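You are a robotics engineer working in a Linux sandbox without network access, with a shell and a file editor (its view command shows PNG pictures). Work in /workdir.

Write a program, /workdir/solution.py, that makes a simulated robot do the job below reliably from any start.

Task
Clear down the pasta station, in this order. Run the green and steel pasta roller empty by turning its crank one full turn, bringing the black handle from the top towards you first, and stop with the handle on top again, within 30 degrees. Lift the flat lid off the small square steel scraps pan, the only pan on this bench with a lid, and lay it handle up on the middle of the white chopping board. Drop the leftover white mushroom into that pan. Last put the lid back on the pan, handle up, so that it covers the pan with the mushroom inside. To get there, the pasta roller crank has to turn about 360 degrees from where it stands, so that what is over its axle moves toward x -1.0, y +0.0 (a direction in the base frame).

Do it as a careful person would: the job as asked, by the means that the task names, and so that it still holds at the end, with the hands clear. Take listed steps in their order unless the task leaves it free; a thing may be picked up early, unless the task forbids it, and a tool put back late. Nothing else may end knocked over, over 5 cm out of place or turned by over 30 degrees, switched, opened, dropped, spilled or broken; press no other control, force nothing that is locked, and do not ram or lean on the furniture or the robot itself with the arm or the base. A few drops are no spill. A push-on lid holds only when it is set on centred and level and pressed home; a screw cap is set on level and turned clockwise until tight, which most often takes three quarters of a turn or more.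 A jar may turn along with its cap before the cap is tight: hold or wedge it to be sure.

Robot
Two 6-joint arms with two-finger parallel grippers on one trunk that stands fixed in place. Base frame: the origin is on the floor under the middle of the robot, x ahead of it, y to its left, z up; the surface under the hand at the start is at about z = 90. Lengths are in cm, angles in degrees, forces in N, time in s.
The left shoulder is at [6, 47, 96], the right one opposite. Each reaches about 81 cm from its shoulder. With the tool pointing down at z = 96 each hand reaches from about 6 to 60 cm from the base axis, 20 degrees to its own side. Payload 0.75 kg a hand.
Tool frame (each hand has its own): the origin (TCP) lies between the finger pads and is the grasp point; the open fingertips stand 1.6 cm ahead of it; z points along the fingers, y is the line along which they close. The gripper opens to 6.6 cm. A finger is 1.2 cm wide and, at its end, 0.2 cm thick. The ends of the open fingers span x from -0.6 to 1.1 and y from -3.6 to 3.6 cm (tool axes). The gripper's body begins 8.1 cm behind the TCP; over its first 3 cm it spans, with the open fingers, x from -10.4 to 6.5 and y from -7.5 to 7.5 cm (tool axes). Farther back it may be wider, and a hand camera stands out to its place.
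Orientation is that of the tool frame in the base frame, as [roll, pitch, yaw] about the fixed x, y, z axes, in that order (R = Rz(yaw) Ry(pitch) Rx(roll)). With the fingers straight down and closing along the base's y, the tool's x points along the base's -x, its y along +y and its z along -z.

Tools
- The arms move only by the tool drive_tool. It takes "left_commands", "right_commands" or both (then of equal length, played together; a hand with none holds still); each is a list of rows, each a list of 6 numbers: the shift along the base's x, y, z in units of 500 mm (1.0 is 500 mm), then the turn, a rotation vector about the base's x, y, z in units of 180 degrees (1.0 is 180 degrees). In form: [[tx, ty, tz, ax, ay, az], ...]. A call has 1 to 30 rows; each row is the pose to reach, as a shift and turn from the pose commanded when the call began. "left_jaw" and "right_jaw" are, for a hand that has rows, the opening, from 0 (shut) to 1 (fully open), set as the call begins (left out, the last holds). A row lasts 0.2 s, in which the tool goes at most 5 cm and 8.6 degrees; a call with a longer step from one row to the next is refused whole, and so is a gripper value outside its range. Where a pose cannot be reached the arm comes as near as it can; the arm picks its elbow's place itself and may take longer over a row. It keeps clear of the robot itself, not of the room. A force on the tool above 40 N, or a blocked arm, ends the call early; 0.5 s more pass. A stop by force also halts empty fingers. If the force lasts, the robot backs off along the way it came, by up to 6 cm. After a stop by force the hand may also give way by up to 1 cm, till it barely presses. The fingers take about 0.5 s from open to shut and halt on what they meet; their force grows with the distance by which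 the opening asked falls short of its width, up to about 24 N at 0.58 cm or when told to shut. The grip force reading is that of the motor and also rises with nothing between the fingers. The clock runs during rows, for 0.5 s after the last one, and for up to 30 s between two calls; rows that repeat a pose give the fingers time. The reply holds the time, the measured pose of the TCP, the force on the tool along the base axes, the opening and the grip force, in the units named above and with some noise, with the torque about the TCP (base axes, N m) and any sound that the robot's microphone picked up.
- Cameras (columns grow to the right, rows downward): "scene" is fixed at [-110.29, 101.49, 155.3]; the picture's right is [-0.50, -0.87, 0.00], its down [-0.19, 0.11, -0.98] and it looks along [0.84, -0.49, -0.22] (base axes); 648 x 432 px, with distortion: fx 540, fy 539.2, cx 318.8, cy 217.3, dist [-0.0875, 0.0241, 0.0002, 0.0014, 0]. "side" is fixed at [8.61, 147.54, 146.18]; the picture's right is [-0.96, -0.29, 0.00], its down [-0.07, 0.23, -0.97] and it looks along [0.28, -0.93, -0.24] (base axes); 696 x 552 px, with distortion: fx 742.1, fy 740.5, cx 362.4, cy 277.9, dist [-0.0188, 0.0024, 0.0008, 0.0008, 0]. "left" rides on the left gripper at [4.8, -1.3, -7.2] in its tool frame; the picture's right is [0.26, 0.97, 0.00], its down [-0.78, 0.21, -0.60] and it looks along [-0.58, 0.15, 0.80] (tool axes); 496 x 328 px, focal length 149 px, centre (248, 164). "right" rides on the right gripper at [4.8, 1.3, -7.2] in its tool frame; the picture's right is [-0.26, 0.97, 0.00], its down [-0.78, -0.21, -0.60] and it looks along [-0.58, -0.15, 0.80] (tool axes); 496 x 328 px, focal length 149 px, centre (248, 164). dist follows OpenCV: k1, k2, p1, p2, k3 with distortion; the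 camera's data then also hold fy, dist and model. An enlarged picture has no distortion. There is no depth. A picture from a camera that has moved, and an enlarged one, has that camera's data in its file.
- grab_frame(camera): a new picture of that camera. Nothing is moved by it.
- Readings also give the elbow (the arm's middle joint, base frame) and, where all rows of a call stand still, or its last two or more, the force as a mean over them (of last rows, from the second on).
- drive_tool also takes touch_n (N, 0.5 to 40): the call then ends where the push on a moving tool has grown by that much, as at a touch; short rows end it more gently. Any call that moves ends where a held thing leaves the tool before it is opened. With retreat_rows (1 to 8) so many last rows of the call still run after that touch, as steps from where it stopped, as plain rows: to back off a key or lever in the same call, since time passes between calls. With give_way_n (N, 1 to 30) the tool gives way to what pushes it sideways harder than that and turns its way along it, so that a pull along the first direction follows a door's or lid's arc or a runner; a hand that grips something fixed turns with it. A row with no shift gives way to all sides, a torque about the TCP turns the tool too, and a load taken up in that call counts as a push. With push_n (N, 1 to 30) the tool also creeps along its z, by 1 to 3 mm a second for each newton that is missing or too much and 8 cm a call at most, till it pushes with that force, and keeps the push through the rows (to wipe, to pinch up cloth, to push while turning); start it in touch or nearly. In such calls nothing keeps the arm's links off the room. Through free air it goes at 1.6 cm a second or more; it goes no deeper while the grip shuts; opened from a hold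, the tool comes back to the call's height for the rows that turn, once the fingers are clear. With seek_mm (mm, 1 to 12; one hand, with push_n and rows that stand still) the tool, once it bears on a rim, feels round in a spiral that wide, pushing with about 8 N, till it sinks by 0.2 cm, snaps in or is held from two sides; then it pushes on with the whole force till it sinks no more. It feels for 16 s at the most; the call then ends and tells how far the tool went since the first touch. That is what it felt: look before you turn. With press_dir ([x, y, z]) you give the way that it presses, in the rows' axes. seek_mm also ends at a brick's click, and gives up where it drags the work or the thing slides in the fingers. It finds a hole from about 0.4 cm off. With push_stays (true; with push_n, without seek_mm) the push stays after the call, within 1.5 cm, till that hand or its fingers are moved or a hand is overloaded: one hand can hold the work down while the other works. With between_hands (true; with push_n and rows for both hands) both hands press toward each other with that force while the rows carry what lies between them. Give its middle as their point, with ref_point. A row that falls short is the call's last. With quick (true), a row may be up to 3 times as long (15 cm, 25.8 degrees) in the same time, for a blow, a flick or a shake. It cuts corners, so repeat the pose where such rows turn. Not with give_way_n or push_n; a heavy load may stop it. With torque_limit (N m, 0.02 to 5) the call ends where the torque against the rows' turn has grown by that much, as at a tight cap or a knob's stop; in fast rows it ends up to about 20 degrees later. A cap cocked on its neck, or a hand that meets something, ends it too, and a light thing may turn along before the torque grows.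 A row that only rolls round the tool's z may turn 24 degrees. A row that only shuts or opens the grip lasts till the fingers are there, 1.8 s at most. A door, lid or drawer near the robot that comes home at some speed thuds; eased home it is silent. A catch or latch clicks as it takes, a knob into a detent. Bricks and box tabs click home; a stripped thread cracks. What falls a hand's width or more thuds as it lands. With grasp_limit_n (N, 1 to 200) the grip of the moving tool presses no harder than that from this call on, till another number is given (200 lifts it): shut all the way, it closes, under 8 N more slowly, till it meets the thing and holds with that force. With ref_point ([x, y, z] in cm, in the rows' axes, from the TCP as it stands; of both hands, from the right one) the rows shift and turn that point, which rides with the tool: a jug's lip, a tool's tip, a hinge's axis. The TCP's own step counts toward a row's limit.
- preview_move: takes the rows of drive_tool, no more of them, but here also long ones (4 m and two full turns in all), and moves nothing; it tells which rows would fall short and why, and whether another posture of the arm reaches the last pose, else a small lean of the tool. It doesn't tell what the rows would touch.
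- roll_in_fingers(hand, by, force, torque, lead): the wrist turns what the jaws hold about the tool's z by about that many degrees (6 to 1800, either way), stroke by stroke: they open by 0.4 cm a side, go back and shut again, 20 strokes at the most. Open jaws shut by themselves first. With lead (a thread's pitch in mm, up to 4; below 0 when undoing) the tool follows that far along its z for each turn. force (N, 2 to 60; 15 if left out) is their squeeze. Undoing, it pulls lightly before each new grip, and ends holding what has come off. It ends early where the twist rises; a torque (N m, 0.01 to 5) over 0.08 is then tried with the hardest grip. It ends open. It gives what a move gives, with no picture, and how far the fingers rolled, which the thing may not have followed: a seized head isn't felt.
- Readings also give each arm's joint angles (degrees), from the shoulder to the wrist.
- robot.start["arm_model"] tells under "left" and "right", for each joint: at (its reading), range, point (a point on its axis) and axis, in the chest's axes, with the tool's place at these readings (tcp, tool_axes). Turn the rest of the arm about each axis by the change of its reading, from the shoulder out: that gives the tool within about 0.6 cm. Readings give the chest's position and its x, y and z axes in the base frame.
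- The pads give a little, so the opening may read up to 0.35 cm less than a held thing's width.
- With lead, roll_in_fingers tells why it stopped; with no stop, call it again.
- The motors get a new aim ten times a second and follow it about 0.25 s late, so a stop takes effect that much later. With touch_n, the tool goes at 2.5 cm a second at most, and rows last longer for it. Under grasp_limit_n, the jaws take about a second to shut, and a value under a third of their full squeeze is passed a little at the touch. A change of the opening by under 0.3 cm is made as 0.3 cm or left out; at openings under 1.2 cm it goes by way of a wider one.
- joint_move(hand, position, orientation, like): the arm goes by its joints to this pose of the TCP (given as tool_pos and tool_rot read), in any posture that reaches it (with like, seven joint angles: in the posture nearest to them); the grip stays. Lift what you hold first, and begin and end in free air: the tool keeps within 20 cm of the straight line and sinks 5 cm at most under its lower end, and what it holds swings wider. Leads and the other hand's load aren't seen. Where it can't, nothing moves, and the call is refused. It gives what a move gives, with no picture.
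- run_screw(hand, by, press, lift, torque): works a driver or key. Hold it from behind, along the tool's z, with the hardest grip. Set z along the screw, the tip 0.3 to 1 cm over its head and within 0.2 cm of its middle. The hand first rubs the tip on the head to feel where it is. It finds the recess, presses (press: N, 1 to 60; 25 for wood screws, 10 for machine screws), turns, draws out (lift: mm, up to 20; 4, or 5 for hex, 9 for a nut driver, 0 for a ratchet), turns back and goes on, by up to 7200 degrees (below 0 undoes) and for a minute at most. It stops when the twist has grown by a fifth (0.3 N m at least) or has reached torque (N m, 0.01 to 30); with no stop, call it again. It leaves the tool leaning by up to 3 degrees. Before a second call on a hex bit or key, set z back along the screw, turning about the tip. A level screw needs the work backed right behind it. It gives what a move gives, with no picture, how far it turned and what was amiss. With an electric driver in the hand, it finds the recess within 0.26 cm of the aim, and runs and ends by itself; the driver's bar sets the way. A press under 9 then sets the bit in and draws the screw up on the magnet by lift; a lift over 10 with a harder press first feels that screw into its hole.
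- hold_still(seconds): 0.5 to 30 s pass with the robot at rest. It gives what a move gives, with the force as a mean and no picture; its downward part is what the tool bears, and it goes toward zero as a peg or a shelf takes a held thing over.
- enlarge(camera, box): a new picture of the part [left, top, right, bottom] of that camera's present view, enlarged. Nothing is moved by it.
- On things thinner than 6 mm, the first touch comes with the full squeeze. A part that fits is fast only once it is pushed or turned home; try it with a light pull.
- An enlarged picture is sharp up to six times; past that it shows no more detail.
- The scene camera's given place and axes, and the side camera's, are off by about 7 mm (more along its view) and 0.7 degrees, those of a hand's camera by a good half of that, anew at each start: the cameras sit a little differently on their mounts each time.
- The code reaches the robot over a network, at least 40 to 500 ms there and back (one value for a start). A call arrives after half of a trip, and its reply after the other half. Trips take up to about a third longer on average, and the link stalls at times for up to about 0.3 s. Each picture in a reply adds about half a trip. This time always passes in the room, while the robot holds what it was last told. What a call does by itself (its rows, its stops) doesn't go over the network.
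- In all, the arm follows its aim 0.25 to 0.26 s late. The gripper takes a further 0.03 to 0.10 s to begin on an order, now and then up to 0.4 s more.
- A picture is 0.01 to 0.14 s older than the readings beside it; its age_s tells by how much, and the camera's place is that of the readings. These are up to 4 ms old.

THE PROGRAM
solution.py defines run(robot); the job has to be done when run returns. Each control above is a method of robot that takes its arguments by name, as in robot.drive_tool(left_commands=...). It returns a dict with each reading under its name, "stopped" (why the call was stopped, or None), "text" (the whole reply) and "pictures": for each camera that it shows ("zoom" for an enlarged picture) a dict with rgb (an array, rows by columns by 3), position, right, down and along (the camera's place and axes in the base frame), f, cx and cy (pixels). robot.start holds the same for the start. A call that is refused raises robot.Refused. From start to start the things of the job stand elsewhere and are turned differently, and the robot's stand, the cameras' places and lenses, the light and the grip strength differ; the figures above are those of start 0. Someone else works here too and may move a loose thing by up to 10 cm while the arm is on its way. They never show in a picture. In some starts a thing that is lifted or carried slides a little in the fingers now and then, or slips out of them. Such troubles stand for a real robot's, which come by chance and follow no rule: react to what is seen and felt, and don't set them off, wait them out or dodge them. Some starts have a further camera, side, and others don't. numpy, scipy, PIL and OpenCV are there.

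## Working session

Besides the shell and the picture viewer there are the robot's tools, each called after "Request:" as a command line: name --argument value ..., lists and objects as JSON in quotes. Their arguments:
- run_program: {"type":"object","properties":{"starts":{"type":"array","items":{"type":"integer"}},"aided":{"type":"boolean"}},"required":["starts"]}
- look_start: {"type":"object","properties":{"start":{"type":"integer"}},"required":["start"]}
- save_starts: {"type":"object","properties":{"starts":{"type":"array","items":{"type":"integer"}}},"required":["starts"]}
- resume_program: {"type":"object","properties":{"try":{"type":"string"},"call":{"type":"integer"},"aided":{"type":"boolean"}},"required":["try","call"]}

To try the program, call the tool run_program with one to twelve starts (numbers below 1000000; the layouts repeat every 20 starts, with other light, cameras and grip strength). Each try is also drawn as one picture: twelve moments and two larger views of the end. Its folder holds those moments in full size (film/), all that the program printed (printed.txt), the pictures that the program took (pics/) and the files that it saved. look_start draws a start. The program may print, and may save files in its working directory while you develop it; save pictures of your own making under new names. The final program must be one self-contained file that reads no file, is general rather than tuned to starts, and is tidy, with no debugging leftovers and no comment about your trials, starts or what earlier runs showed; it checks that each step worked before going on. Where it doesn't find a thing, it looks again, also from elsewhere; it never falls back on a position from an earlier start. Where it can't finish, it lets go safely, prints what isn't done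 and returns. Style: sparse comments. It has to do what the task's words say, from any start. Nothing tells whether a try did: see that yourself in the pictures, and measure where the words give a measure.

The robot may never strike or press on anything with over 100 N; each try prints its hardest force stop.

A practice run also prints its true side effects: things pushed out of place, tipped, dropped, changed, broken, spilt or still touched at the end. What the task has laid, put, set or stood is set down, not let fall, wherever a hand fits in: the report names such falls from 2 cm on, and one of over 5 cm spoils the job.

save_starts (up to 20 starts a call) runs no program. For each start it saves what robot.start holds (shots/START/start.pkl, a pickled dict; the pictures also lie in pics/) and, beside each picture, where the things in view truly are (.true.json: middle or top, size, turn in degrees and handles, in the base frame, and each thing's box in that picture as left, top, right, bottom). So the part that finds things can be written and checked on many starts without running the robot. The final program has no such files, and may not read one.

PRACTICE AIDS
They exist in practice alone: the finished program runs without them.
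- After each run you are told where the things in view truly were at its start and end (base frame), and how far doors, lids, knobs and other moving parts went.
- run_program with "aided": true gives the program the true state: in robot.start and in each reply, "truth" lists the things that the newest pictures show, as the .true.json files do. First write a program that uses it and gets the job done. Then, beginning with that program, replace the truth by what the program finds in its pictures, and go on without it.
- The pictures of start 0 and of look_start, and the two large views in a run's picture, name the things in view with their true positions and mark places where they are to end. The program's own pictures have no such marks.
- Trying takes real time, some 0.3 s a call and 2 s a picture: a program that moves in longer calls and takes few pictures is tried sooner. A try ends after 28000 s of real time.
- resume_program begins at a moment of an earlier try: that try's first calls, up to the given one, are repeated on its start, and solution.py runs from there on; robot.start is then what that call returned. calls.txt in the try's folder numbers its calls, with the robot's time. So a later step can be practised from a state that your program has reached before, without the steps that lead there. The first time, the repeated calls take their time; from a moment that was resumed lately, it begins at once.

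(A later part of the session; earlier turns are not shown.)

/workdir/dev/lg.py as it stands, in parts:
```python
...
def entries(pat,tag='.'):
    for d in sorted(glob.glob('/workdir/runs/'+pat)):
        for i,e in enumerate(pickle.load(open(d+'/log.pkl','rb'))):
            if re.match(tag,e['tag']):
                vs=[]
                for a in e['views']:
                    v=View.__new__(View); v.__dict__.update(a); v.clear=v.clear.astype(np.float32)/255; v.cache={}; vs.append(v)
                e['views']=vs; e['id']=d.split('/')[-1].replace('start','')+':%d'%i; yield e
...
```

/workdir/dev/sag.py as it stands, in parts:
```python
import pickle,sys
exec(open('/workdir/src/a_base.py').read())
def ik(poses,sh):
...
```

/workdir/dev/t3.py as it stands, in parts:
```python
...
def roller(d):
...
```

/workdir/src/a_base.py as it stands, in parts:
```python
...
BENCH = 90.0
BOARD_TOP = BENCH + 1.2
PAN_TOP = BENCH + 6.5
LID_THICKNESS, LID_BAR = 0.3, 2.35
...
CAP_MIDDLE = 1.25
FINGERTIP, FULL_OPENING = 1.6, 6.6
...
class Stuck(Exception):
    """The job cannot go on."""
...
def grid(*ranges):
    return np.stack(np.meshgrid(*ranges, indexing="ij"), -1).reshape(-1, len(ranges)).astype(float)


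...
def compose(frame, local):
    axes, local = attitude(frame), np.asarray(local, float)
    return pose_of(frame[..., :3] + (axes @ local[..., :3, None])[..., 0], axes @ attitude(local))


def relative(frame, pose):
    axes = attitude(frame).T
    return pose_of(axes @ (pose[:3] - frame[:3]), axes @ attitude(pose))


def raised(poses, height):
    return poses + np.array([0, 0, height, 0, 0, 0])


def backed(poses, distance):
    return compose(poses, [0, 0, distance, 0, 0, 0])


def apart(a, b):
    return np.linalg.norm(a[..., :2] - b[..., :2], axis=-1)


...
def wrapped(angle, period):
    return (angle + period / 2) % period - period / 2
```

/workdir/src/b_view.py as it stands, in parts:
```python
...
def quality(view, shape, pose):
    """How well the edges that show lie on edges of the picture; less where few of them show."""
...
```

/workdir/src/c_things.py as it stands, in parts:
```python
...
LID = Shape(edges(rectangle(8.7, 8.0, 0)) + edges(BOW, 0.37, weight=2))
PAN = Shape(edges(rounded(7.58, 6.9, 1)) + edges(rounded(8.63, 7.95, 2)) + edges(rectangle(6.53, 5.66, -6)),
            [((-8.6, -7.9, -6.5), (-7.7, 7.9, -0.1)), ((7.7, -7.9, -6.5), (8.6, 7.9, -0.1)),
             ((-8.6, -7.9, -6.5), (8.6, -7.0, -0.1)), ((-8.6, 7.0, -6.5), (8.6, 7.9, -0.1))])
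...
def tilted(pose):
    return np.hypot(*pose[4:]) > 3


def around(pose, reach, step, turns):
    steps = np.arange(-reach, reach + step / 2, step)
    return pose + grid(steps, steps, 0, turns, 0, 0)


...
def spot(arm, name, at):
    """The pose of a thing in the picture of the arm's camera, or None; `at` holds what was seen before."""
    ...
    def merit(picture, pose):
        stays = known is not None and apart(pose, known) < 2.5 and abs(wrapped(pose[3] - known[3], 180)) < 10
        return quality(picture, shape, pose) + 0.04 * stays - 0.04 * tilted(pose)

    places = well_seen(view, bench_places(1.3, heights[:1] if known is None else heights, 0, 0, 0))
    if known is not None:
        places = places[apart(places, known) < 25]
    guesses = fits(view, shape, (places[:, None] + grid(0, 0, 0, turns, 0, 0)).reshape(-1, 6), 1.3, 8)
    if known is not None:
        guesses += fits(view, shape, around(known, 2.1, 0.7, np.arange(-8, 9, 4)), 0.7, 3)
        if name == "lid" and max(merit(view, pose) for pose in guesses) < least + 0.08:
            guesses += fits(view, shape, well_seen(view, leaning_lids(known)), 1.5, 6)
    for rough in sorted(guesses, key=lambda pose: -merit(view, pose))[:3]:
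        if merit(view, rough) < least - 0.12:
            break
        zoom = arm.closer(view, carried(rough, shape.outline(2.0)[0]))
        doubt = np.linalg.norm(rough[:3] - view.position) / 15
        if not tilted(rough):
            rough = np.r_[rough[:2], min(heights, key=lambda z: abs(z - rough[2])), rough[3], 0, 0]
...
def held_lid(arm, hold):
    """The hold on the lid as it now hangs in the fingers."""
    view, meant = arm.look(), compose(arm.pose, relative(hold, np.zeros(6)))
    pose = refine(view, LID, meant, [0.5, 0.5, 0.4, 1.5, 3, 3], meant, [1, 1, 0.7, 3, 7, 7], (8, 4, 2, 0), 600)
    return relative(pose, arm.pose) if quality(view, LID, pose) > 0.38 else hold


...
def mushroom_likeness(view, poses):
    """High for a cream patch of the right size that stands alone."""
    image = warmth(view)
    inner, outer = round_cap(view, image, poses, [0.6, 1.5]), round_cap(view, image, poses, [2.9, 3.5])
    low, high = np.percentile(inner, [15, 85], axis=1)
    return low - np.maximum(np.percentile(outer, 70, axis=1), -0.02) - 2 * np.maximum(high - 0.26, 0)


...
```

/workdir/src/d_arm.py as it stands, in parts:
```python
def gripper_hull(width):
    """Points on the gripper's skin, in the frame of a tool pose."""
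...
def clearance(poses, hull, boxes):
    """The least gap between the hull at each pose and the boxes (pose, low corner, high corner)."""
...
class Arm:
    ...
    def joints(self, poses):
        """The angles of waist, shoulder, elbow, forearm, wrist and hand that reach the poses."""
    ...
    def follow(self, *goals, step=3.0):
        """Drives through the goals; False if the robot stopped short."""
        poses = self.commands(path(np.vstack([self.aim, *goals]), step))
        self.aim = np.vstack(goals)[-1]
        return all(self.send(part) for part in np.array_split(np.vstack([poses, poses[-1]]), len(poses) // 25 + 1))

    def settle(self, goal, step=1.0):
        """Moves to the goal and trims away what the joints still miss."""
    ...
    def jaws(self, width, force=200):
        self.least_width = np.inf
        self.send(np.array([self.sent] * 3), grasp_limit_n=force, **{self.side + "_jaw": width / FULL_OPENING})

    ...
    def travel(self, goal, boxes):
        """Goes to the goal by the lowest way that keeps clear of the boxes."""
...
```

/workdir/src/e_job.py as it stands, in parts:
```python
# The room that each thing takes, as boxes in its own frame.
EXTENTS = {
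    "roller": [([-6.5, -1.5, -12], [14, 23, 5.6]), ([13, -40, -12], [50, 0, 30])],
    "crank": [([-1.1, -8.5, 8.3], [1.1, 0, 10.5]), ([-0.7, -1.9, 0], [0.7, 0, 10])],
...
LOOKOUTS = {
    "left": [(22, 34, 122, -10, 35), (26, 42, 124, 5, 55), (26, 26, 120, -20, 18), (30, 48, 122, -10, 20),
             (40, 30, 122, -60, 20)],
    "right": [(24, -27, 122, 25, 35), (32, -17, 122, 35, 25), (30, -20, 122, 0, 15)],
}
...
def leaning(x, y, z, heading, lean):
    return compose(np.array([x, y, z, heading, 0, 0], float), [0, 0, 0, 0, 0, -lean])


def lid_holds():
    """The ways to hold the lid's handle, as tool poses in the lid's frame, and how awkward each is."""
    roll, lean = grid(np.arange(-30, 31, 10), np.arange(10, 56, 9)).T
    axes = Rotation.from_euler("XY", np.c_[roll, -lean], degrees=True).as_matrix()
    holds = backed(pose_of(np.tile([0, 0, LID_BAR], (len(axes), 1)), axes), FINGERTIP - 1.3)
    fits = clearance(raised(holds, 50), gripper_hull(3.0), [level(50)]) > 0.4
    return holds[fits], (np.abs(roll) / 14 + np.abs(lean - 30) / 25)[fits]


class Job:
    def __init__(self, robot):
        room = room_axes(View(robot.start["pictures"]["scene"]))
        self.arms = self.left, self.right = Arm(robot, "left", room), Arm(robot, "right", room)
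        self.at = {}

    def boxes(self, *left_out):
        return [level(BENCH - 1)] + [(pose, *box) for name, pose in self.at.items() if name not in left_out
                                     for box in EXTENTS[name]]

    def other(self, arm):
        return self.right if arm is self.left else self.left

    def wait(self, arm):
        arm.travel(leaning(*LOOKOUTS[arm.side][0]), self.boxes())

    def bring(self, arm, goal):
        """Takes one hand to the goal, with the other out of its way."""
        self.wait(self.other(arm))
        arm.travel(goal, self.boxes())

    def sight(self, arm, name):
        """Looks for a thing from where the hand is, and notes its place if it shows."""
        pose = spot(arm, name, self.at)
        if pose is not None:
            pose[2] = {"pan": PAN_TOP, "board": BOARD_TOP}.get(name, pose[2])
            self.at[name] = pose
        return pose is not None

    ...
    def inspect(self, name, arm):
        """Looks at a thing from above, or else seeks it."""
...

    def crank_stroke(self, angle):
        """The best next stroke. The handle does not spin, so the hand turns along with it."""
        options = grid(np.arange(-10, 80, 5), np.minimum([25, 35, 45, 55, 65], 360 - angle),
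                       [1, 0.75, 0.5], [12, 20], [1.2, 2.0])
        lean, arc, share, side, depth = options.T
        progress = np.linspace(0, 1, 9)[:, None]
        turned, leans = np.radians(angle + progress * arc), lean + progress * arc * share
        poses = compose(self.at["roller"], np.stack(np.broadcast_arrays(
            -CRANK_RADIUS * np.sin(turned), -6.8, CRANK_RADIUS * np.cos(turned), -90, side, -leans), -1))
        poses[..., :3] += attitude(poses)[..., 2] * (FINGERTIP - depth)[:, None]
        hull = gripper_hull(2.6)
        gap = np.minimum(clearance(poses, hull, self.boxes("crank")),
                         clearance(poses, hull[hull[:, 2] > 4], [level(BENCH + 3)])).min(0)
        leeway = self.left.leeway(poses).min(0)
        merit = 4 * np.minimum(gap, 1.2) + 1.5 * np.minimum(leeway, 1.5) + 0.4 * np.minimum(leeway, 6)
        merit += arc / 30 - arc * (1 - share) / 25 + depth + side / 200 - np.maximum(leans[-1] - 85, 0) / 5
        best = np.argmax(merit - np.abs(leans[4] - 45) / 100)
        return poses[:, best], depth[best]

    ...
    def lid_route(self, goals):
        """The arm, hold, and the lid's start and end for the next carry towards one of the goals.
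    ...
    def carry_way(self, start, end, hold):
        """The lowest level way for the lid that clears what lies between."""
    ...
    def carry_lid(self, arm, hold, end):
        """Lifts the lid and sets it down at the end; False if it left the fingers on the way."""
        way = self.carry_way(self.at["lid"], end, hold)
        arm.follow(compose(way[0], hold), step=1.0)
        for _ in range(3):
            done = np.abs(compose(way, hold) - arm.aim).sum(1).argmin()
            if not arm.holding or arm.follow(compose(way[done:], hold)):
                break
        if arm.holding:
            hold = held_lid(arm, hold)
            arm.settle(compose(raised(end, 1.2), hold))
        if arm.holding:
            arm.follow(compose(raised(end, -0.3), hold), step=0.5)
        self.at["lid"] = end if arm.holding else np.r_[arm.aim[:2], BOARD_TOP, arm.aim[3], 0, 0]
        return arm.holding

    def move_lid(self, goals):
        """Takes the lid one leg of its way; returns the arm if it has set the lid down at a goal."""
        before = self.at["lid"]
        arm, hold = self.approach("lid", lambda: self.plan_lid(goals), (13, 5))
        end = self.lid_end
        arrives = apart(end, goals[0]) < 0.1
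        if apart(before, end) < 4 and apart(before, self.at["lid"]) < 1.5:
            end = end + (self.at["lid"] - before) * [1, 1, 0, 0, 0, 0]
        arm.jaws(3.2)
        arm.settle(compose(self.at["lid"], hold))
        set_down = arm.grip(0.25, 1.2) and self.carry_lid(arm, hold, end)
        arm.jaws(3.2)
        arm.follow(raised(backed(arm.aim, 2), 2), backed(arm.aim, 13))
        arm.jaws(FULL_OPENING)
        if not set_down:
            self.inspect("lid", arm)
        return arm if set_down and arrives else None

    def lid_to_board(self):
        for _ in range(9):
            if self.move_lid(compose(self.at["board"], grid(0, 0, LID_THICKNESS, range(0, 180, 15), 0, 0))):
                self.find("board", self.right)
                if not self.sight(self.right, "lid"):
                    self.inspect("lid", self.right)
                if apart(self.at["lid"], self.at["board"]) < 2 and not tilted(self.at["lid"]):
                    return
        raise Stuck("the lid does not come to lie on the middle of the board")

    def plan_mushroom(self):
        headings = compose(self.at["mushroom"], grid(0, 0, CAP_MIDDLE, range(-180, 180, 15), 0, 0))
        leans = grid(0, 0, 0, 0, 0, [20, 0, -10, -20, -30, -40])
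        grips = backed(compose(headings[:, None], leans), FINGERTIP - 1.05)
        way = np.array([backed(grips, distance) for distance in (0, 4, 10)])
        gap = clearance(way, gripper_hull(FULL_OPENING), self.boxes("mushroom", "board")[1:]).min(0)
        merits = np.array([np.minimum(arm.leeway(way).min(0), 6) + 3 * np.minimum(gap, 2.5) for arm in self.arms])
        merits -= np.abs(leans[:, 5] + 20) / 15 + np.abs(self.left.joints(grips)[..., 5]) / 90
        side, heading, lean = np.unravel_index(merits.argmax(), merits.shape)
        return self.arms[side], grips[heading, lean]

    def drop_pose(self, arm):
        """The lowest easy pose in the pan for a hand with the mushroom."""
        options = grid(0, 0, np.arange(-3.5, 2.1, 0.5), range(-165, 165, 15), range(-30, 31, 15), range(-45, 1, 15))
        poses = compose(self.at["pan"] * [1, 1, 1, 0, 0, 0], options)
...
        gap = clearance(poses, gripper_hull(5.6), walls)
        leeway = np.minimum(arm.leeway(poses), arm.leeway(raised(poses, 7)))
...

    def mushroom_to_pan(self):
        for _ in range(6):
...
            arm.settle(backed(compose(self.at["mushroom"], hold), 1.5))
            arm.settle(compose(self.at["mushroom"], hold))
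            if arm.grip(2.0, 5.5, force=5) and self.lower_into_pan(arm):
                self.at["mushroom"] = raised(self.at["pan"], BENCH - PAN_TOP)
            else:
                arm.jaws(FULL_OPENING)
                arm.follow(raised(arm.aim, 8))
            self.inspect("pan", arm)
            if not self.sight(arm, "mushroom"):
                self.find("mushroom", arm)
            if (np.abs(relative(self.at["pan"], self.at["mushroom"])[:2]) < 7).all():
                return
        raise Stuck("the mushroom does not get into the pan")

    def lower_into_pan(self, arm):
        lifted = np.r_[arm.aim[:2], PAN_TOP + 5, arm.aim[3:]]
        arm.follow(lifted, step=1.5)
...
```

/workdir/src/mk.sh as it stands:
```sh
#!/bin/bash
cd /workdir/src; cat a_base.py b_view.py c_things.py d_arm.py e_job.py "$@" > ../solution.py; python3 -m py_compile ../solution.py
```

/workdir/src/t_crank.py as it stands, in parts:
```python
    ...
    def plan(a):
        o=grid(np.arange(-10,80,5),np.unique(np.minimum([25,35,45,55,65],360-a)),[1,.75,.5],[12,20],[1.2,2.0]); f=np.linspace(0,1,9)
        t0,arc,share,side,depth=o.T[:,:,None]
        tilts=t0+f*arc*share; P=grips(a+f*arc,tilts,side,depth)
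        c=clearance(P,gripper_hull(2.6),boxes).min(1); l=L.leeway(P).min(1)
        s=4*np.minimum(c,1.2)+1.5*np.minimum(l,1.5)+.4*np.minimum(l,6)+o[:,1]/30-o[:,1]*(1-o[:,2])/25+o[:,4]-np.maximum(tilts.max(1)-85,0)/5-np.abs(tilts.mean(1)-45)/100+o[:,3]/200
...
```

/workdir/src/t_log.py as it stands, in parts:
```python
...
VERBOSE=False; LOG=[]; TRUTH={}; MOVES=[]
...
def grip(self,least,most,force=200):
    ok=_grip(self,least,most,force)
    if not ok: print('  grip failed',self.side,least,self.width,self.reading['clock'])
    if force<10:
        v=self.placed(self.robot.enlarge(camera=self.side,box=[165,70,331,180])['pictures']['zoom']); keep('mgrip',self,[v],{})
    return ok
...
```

View /workdir/my/a.png

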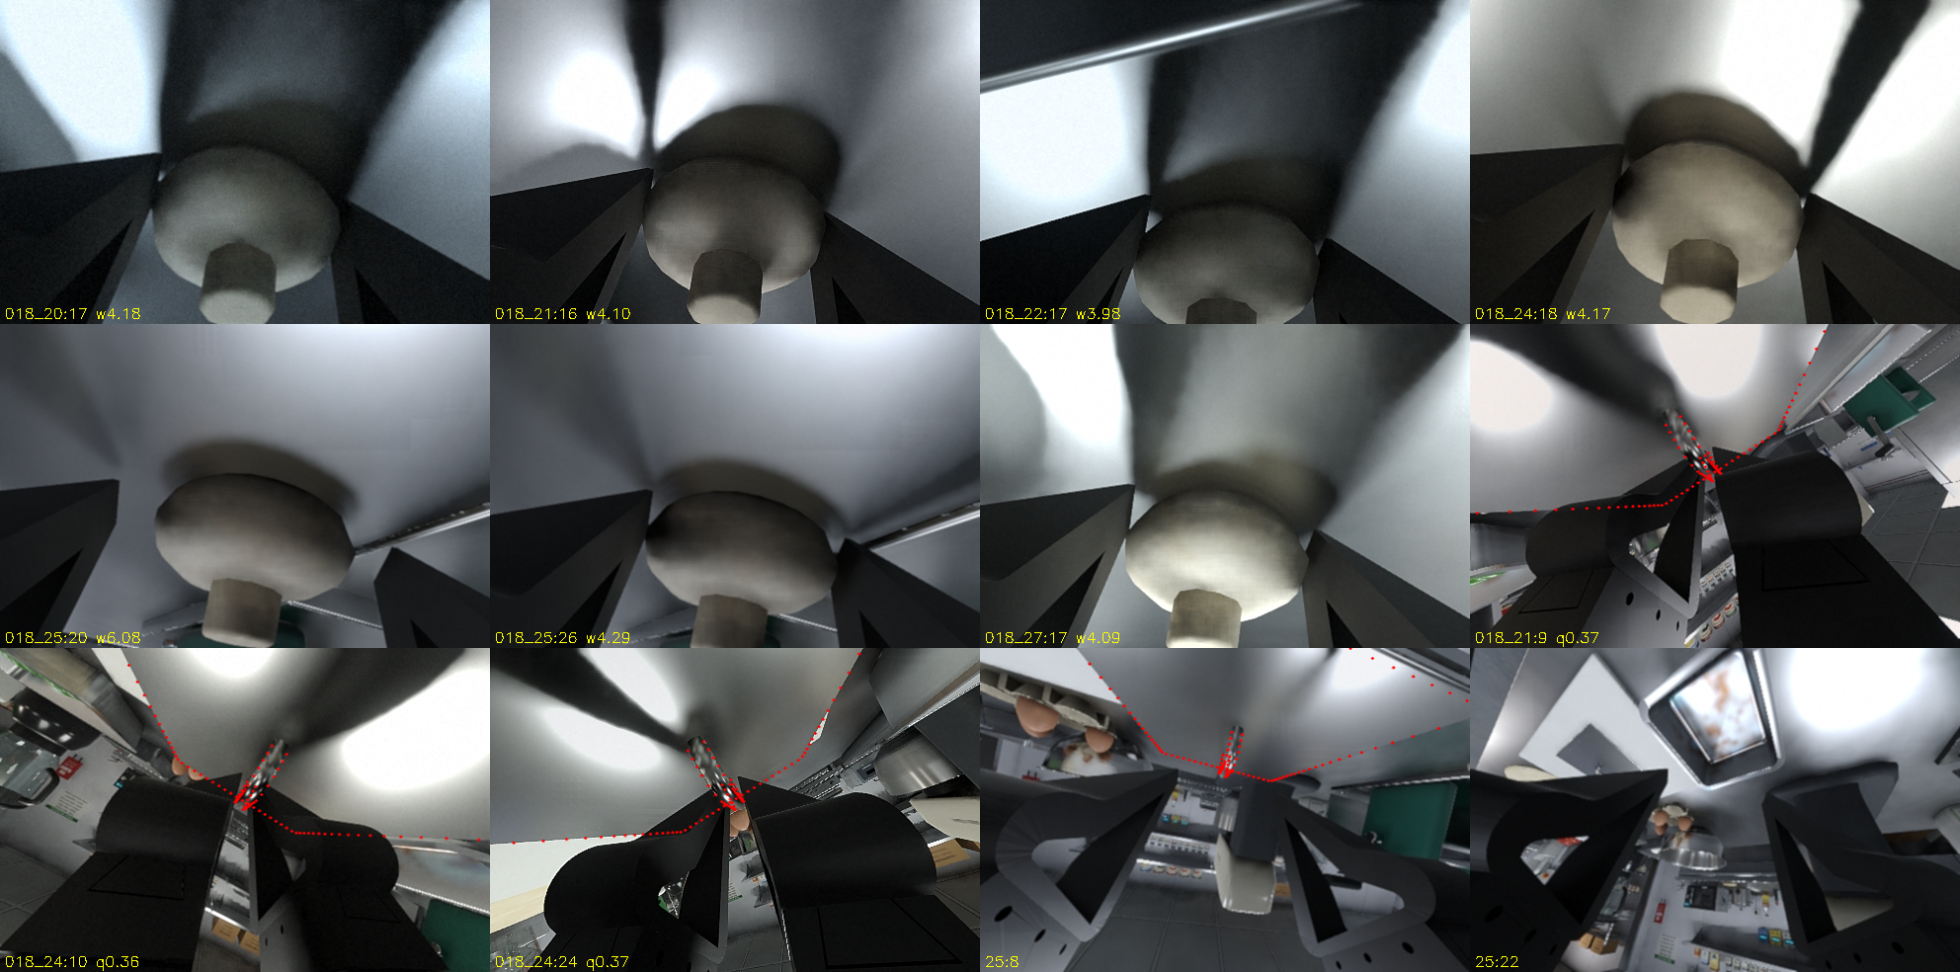

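```bash
cd /workdir && python3 - <<'E'
p='src/c_things.py'; s=open(p).read()
s=s.replace("quality(view, LID, pose) > 0.38","quality(view, LID, pose) > 0.3").replace("0.04 * stays","0.07 * stays").replace("< least + 0.08:","< least + 0.12:")
open(p,'w').write(s)
p='src/e_job.py'; s=open(p).read()
a=s.index('    def sight('); b=s.index('    def crank_stroke(')
s=s[:a]+'''    def sight(self, name, arm):
        """Looks for a thing from where the hand is, and notes its place if it shows."""
        pose = spot(arm, name, self.at)
        if pose is None:
            return False
        pose[2] = {"pan": PAN_TOP, "board": BOARD_TOP}.get(name, pose[2])
        self.at[name] = pose
        if name == "roller":
            self.at["crank"] = pose
        if name == "lid" and self.unopened and rests_on_pan(pose):
            self.at["pan"] = raised(pose, PAN_TOP - pose[2])
        return True

    def look_down(self, name, arm):
        x, y, z = self.at[name][:3]
        heading = np.degrees(np.arctan2(y - arm.shoulder[1], x - arm.shoulder[0]))
        views = np.array([backed(leaning(x, y, max(z, PAN_TOP), heading, lean), 16) for lean in range(15, 51, 5)])
        self.bring(arm, views[np.minimum(arm.leeway(views), 1).argmax()])
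        return self.sight(name, arm)

    def seek(self, name, first):
        for arm in (first, self.other(first)):
            for lookout in LOOKOUTS[arm.side]:
                self.bring(arm, leaning(*lookout))
                if self.sight(name, arm):
                    return True
        return False

    def find(self, name, arm, from_above=False):
        if not (from_above and self.look_down(name, arm) or self.seek(name, arm)):
            raise Stuck(f"the {name} is nowhere to be seen")

    def approach(self, name, plan, distances):
        """Closes in on a thing, looking again on the way; plan() gives the arm and its grip."""
        for looks in [distances] * 3 + [distances[:1]] * 3:
            arm, grip = plan()
            planned = self.at[name]
            hold = relative(planned, grip)
            for distance in looks:
                goal = backed(compose(self.at[name], hold), distance)
                if distance == looks[0]:
                    self.bring(arm, goal)
                else:
                    arm.settle(goal, 2.0)
                if not self.sight(name, arm):
                    self.find(name, arm)
                    break
                if np.abs((self.at[name] - planned) / [2.5, 2.5, 1.5, 20, 12, 12]).max() > 1:
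                    break
            else:
                return arm, hold
        raise Stuck(f"the {name} does not stay in sight")

    def survey(self):
        for name in ("roller", "lid", "mushroom"):
            self.find(name, self.left)
        self.find("board", self.right)

'''+s[b:]
s=s.replace("        self.at = {}\n","        self.at, self.unopened, self.lid_end = {}, True, None\n")
s=s.replace('''def lid_holds():''','''def rests_on_pan(lid):
    return lid[2] > PAN_TOP - 1 and not tilted(lid)


def lid_holds():''')
s=s.replace('''        way = self.carry_way(self.at["lid"], end, hold)
''','''        way, self.unopened = self.carry_way(self.at["lid"], end, hold), False
''')
s=s.replace('''        if not set_down:
            self.inspect("lid", arm)''','''        if not set_down:
            self.find("lid", arm, from_above=True)''')
s=s.replace('''                if not self.sight(self.right, "lid"):
                    self.inspect("lid", self.right)
''','''                self.find("lid", self.right)
''')
a=s.index('    def plan_mushroom(')
s=s[:a]+'''    def plan_mushroom(self):
        headings = compose(self.at["mushroom"], grid(0, 0, CAP_MIDDLE, range(-180, 180, 15), 0, 0))
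        leans = grid(0, 0, 0, 0, 0, [20, 0, -10, -20, -30, -40])
        grips = backed(compose(headings[:, None], leans), FINGERTIP - 0.9)
        way = np.array([backed(grips, distance) for distance in (0, 4, 10)])
        gap = clearance(way, gripper_hull(FULL_OPENING), self.boxes("mushroom", "board")[1:]).min(0)
        merits = np.array([np.minimum(arm.leeway(way).min(0), 6) + 2 * min(arm.leeway(self.drop_pose(arm)), 0)
                           for arm in self.arms])
        merits += 3 * np.minimum(gap, 2.5) - np.abs(leans[:, 5] + 20) / 15
        merits -= np.abs(self.left.joints(grips)[..., 5]) / 90
        side, heading, lean = np.unravel_index(merits.argmax(), merits.shape)
        return self.arms[side], grips[heading, lean]

    def drop_pose(self, arm):
        """A low and easy pose in the pan for a hand with the mushroom."""
        options = grid(0, 0, np.arange(-3.5, 2.1, 0.5), range(-165, 165, 15), range(-30, 31, 15), range(-45, 1, 15))
        poses = compose(self.at["pan"] * [1, 1, 1, 0, 0, 0], options)
        walls = [(self.at["pan"], *wall) for wall in PAN.blocks] + self.boxes("pan", "mushroom", "board")
        gap = clearance(poses, gripper_hull(5.6), walls)
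        leeway = np.minimum(arm.leeway(poses), arm.leeway(raised(poses, 7)))
        merit = 4 * np.minimum(gap, 2.2) + np.minimum(leeway, 4) + np.minimum(leeway, 1) - options[:, 2]
        return poses[np.argmax(merit - np.abs(poses - arm.aim)[:, 3:].sum(1) / 25)]

    def take_mushroom(self):
        arm, hold = self.approach("mushroom", self.plan_mushroom, (13, 4))
        grip = compose(self.at["mushroom"], hold)
        arm.settle(backed(grip, 1.5))
        arm.settle(grip)
        if not arm.grip(2.0, 5.2, force=5):  # fingertips that bear on the bench stall in so light a grip
            arm.follow(raised(arm.pose, 0.3))
            arm.grip(2.0, 5.2, force=5)
        return arm, grip

    def bring_into_pan(self, arm):
        for _ in range(4):
            drop, planned = self.drop_pose(arm), self.at["pan"]
            arm.follow(at_height(arm.aim, PAN_TOP + 5), at_height(drop, PAN_TOP + 5.5), step=1.5)
            if not arm.holding:
                return
            if not self.sight("pan", arm):
                self.find("pan", arm, from_above=True)
            elif apart(planned, self.at["pan"]) < 3:
                arm.settle(self.drop_pose(arm), 1.5)
                return
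        raise Stuck("the pan does not stay in sight")

    def mushroom_to_pan(self):
        for _ in range(7):
            arm, grip = self.take_mushroom()
            try:
                if arm.holding:
                    self.bring_into_pan(arm)
            except Stuck:
                arm.travel(grip, self.boxes("mushroom"))
                raise
            self.at["mushroom"] = np.r_[arm.aim[:2], BENCH, 0, 0, 0]
            arm.jaws(5.7)
            arm.follow(at_height(arm.aim, PAN_TOP + 6), step=1.5)
            arm.jaws(FULL_OPENING)
            self.find("pan", arm, from_above=True)
            if not self.sight("mushroom", arm):
                self.seek("mushroom", arm)
            if (np.abs(relative(self.at["pan"], self.at["mushroom"])[:2]) < 7).all():
                return
        raise Stuck("the mushroom does not get into the pan")

    def lid_to_pan(self):
        for _ in range(9):
            arm, _, start, end = self.lid_route(raised(self.at["pan"], LID_THICKNESS)[None])
            if rests_on_pan(end) and not rests_on_pan(start):  # seen by the same arm, its errors cancel
                if not self.look_down("pan", arm) and not tilted(start):
                    self.find("pan", arm)
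            arm = self.move_lid(raised(self.at["pan"], LID_THICKNESS)[None])
            if arm:
                self.find("lid", arm, from_above=True)
                lid, pan = self.at["lid"], self.at["pan"]
                if rests_on_pan(lid) and apart(lid, pan) + abs(wrapped(lid[3] - pan[3], 180)) / 10 < 0.9:
                    return
        raise Stuck("the lid does not come to cover the pan")

    def stand_clear(self):
        for arm in self.arms:
            if arm.width < FULL_OPENING - 0.3:
                arm.jaws(min(arm.width + 2, FULL_OPENING))
                arm.follow(backed(arm.aim, 8))
                arm.jaws(FULL_OPENING)
            self.wait(arm)


def run(robot):
    job = Job(robot)
    steps = [("look over the bench", job.survey), ("turn the crank", job.turn_crank),
             ("lay the lid on the board", job.lid_to_board), ("put the mushroom in the pan", job.mushroom_to_pan),
             ("cover the pan", job.lid_to_pan)]
    try:
        while steps:
            steps[0][1]()
            steps.pop(0)
    except (Stuck, robot.Refused) as trouble:
        print(f"Not done: {'; '.join(name for name, _ in steps)} ({trouble}).")
    try:
        job.stand_clear()
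    except (Stuck, robot.Refused) as trouble:
        print(f"Not done: stand clear ({trouble}).")
'''
s=s.replace('''    "roller": [([-6.5''','''    "roller": [([-6.5''').replace("# The room that each thing takes, as boxes in its own frame.","# The room that each thing takes, as boxes in its own frame; the hands also keep out from behind the roller.")
open(p,'w').write(s)
p='src/a_base.py'; s=open(p).read()
s=s.replace('''def backed(''','''def at_height(pose, height):
    return raised(pose, height - pose[2])


def backed(''')
open(p,'w').write(s)
p='src/e_job.py'; s=open(p).read()
s=s.replace("raised(pose, PAN_TOP - pose[2])","at_height(pose, PAN_TOP)")
open(p,'w').write(s)
p='src/t_log.py'; s=open(p).read()
s=s.replace("    if force<10:\n","    if force<10 and VERBOSE:\n")
open(p,'w').write(s)
E
grep -n "sight(\|inspect" src/e_job.py | grep -v "name, arm\|\", arm"; bash src/mk.sh t_log.py; cd dev; python3 - <<'E'
from lg import *
for e in entries('01[5678]*','mushroom'):
    if 'pan' not in e['at'] or apart(e['tool'],e['at']['pan'])>9 or e['tool'][2]<108: continue
    v=e['views'][0]; P=around(at_height(e['at']['pan'],90)*[1,1,1,0,0,0],7,.5,0); L=mushroom_likeness(v,P); b=P[L.argmax()]
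    print(e['id'][1:],'%.3f/%.3f'%(L.max(),L[apart(P,b)>4].max()),end='; ')
E
```

```text
15_3:20 0.078/0.011; 16_11:20 0.079/0.027; 16_12:20 0.083/0.052; 16_13:20 0.067/0.031; 16_16:20 0.081/0.048; 16_17:22 0.079/0.056; 16_4:20 0.088/0.044; 16_6:16 0.092/0.000; 17_0:19 0.087/0.010; 18_20:20 0.081/0.017; 18_21:19 0.095/0.003; 18_22:20 0.094/0.036; 18_24:21 0.086/0.031; 18_25:22 0.020/0.003; 18_25:29 0.080/0.025; 18_27:20 0.091/0.021; 
```

Request:
run_program --starts '[33]'

```text
start 33: the program ran to its end; ended at 347 s after 174 calls; force stops 0; side effects: none; picture: runs/019_start33/film.png
truly, at the start (base frame, cm): pasta roller crank middle [58.5, 46.9, 108.9], turned to 0.0 degrees (shut 0.0, open 360.0); sixth-size lid middle [48.0, 19.0, 98.1], turned 0.0 degrees; white prep board middle [46.0, -10.0, 90.6], turned 90.0 degrees; mushroom middle [41.5, 36.7, 91.5], turned -103.0 degrees; sixth-size pan middle [48.0, 19.0, 93.2], turned 0.0 degrees; ramekin of garlic oil middle [37.0, -58.0, 92.0], turned 0.0 degrees; pizza base middle [44.0, -40.0, 90.3], turned 0.0 degrees; measuring jug middle [43.0, -70.0, 97.2], turned 90.0 degrees; washed lettuce heart middle [67.3, -45.1, 92.4], turned 15.0 degrees; third-size pan middle [67.0, -45.0, 93.2], turned 90.0 degrees; washed lettuce heart middle [66.9, -54.1, 92.4], turned 0.0 degrees; front pasta roll middle [54.3, 62.0, 101.5], turned to 0.0 degrees (shut 0.0, open 360.0)
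truly, at the end (base frame, cm): pasta roller crank middle [58.4, 46.9, 108.9], turned to 360.7 degrees (shut 0.0, open 360.0); sixth-size lid middle [43.9, -7.8, 92.8], turned -135.0 degrees; white prep board middle [46.0, -10.0, 90.6], turned 90.0 degrees; mushroom middle [48.4, 19.1, 91.9], turned -99.0 degrees; sixth-size pan middle [48.0, 19.0, 93.2], turned 0.0 degrees; pizza base middle [44.0, -40.0, 90.3], turned 0.0 degrees
truly, parts that move: pasta roller crank turns from 0 (shut) to 360 (open) degrees: 0 at the start, -0.4 to 360.7 on the way, 360.7 at the end; front pasta roll turns from 0 (shut) to 360 (open) degrees: 0 at the start, -360.7 to 0.4 on the way, -360.7 at the end; stand mixer speed dial turns from 0 (shut) to 120 (open) degrees: 0 at the start, 0 to 0 on the way, 0 at the end; back pasta roll turns from 0 (shut) to 360 (open) degrees: 0 at the start, -0.4 to 360.7 on the way, 360.7 at the end; stand mixer head turns from 0 (shut) to 50 (open) degrees: 0 at the start, 0 to 0 on the way, 0 at the end; stand mixer beater turns from 0 (shut) to 180 (open) degrees: 0 at the start, 0 to 0 on the way, 0 at the end; bakery bench fourth drawer slides from 0 (shut) to 361 (open) mm: 0 at the start, 0 to 0 on the way, 0 at the end
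  24 lid l now [  44.2   -8.1   91.6 -134.1   -0.     0. ] 2
  25 lid r now [ 57.1 -13.4  92.4  -2.2  -0.1  33.7] 2
Not done: cover the pan (the lid is out of reach).
```

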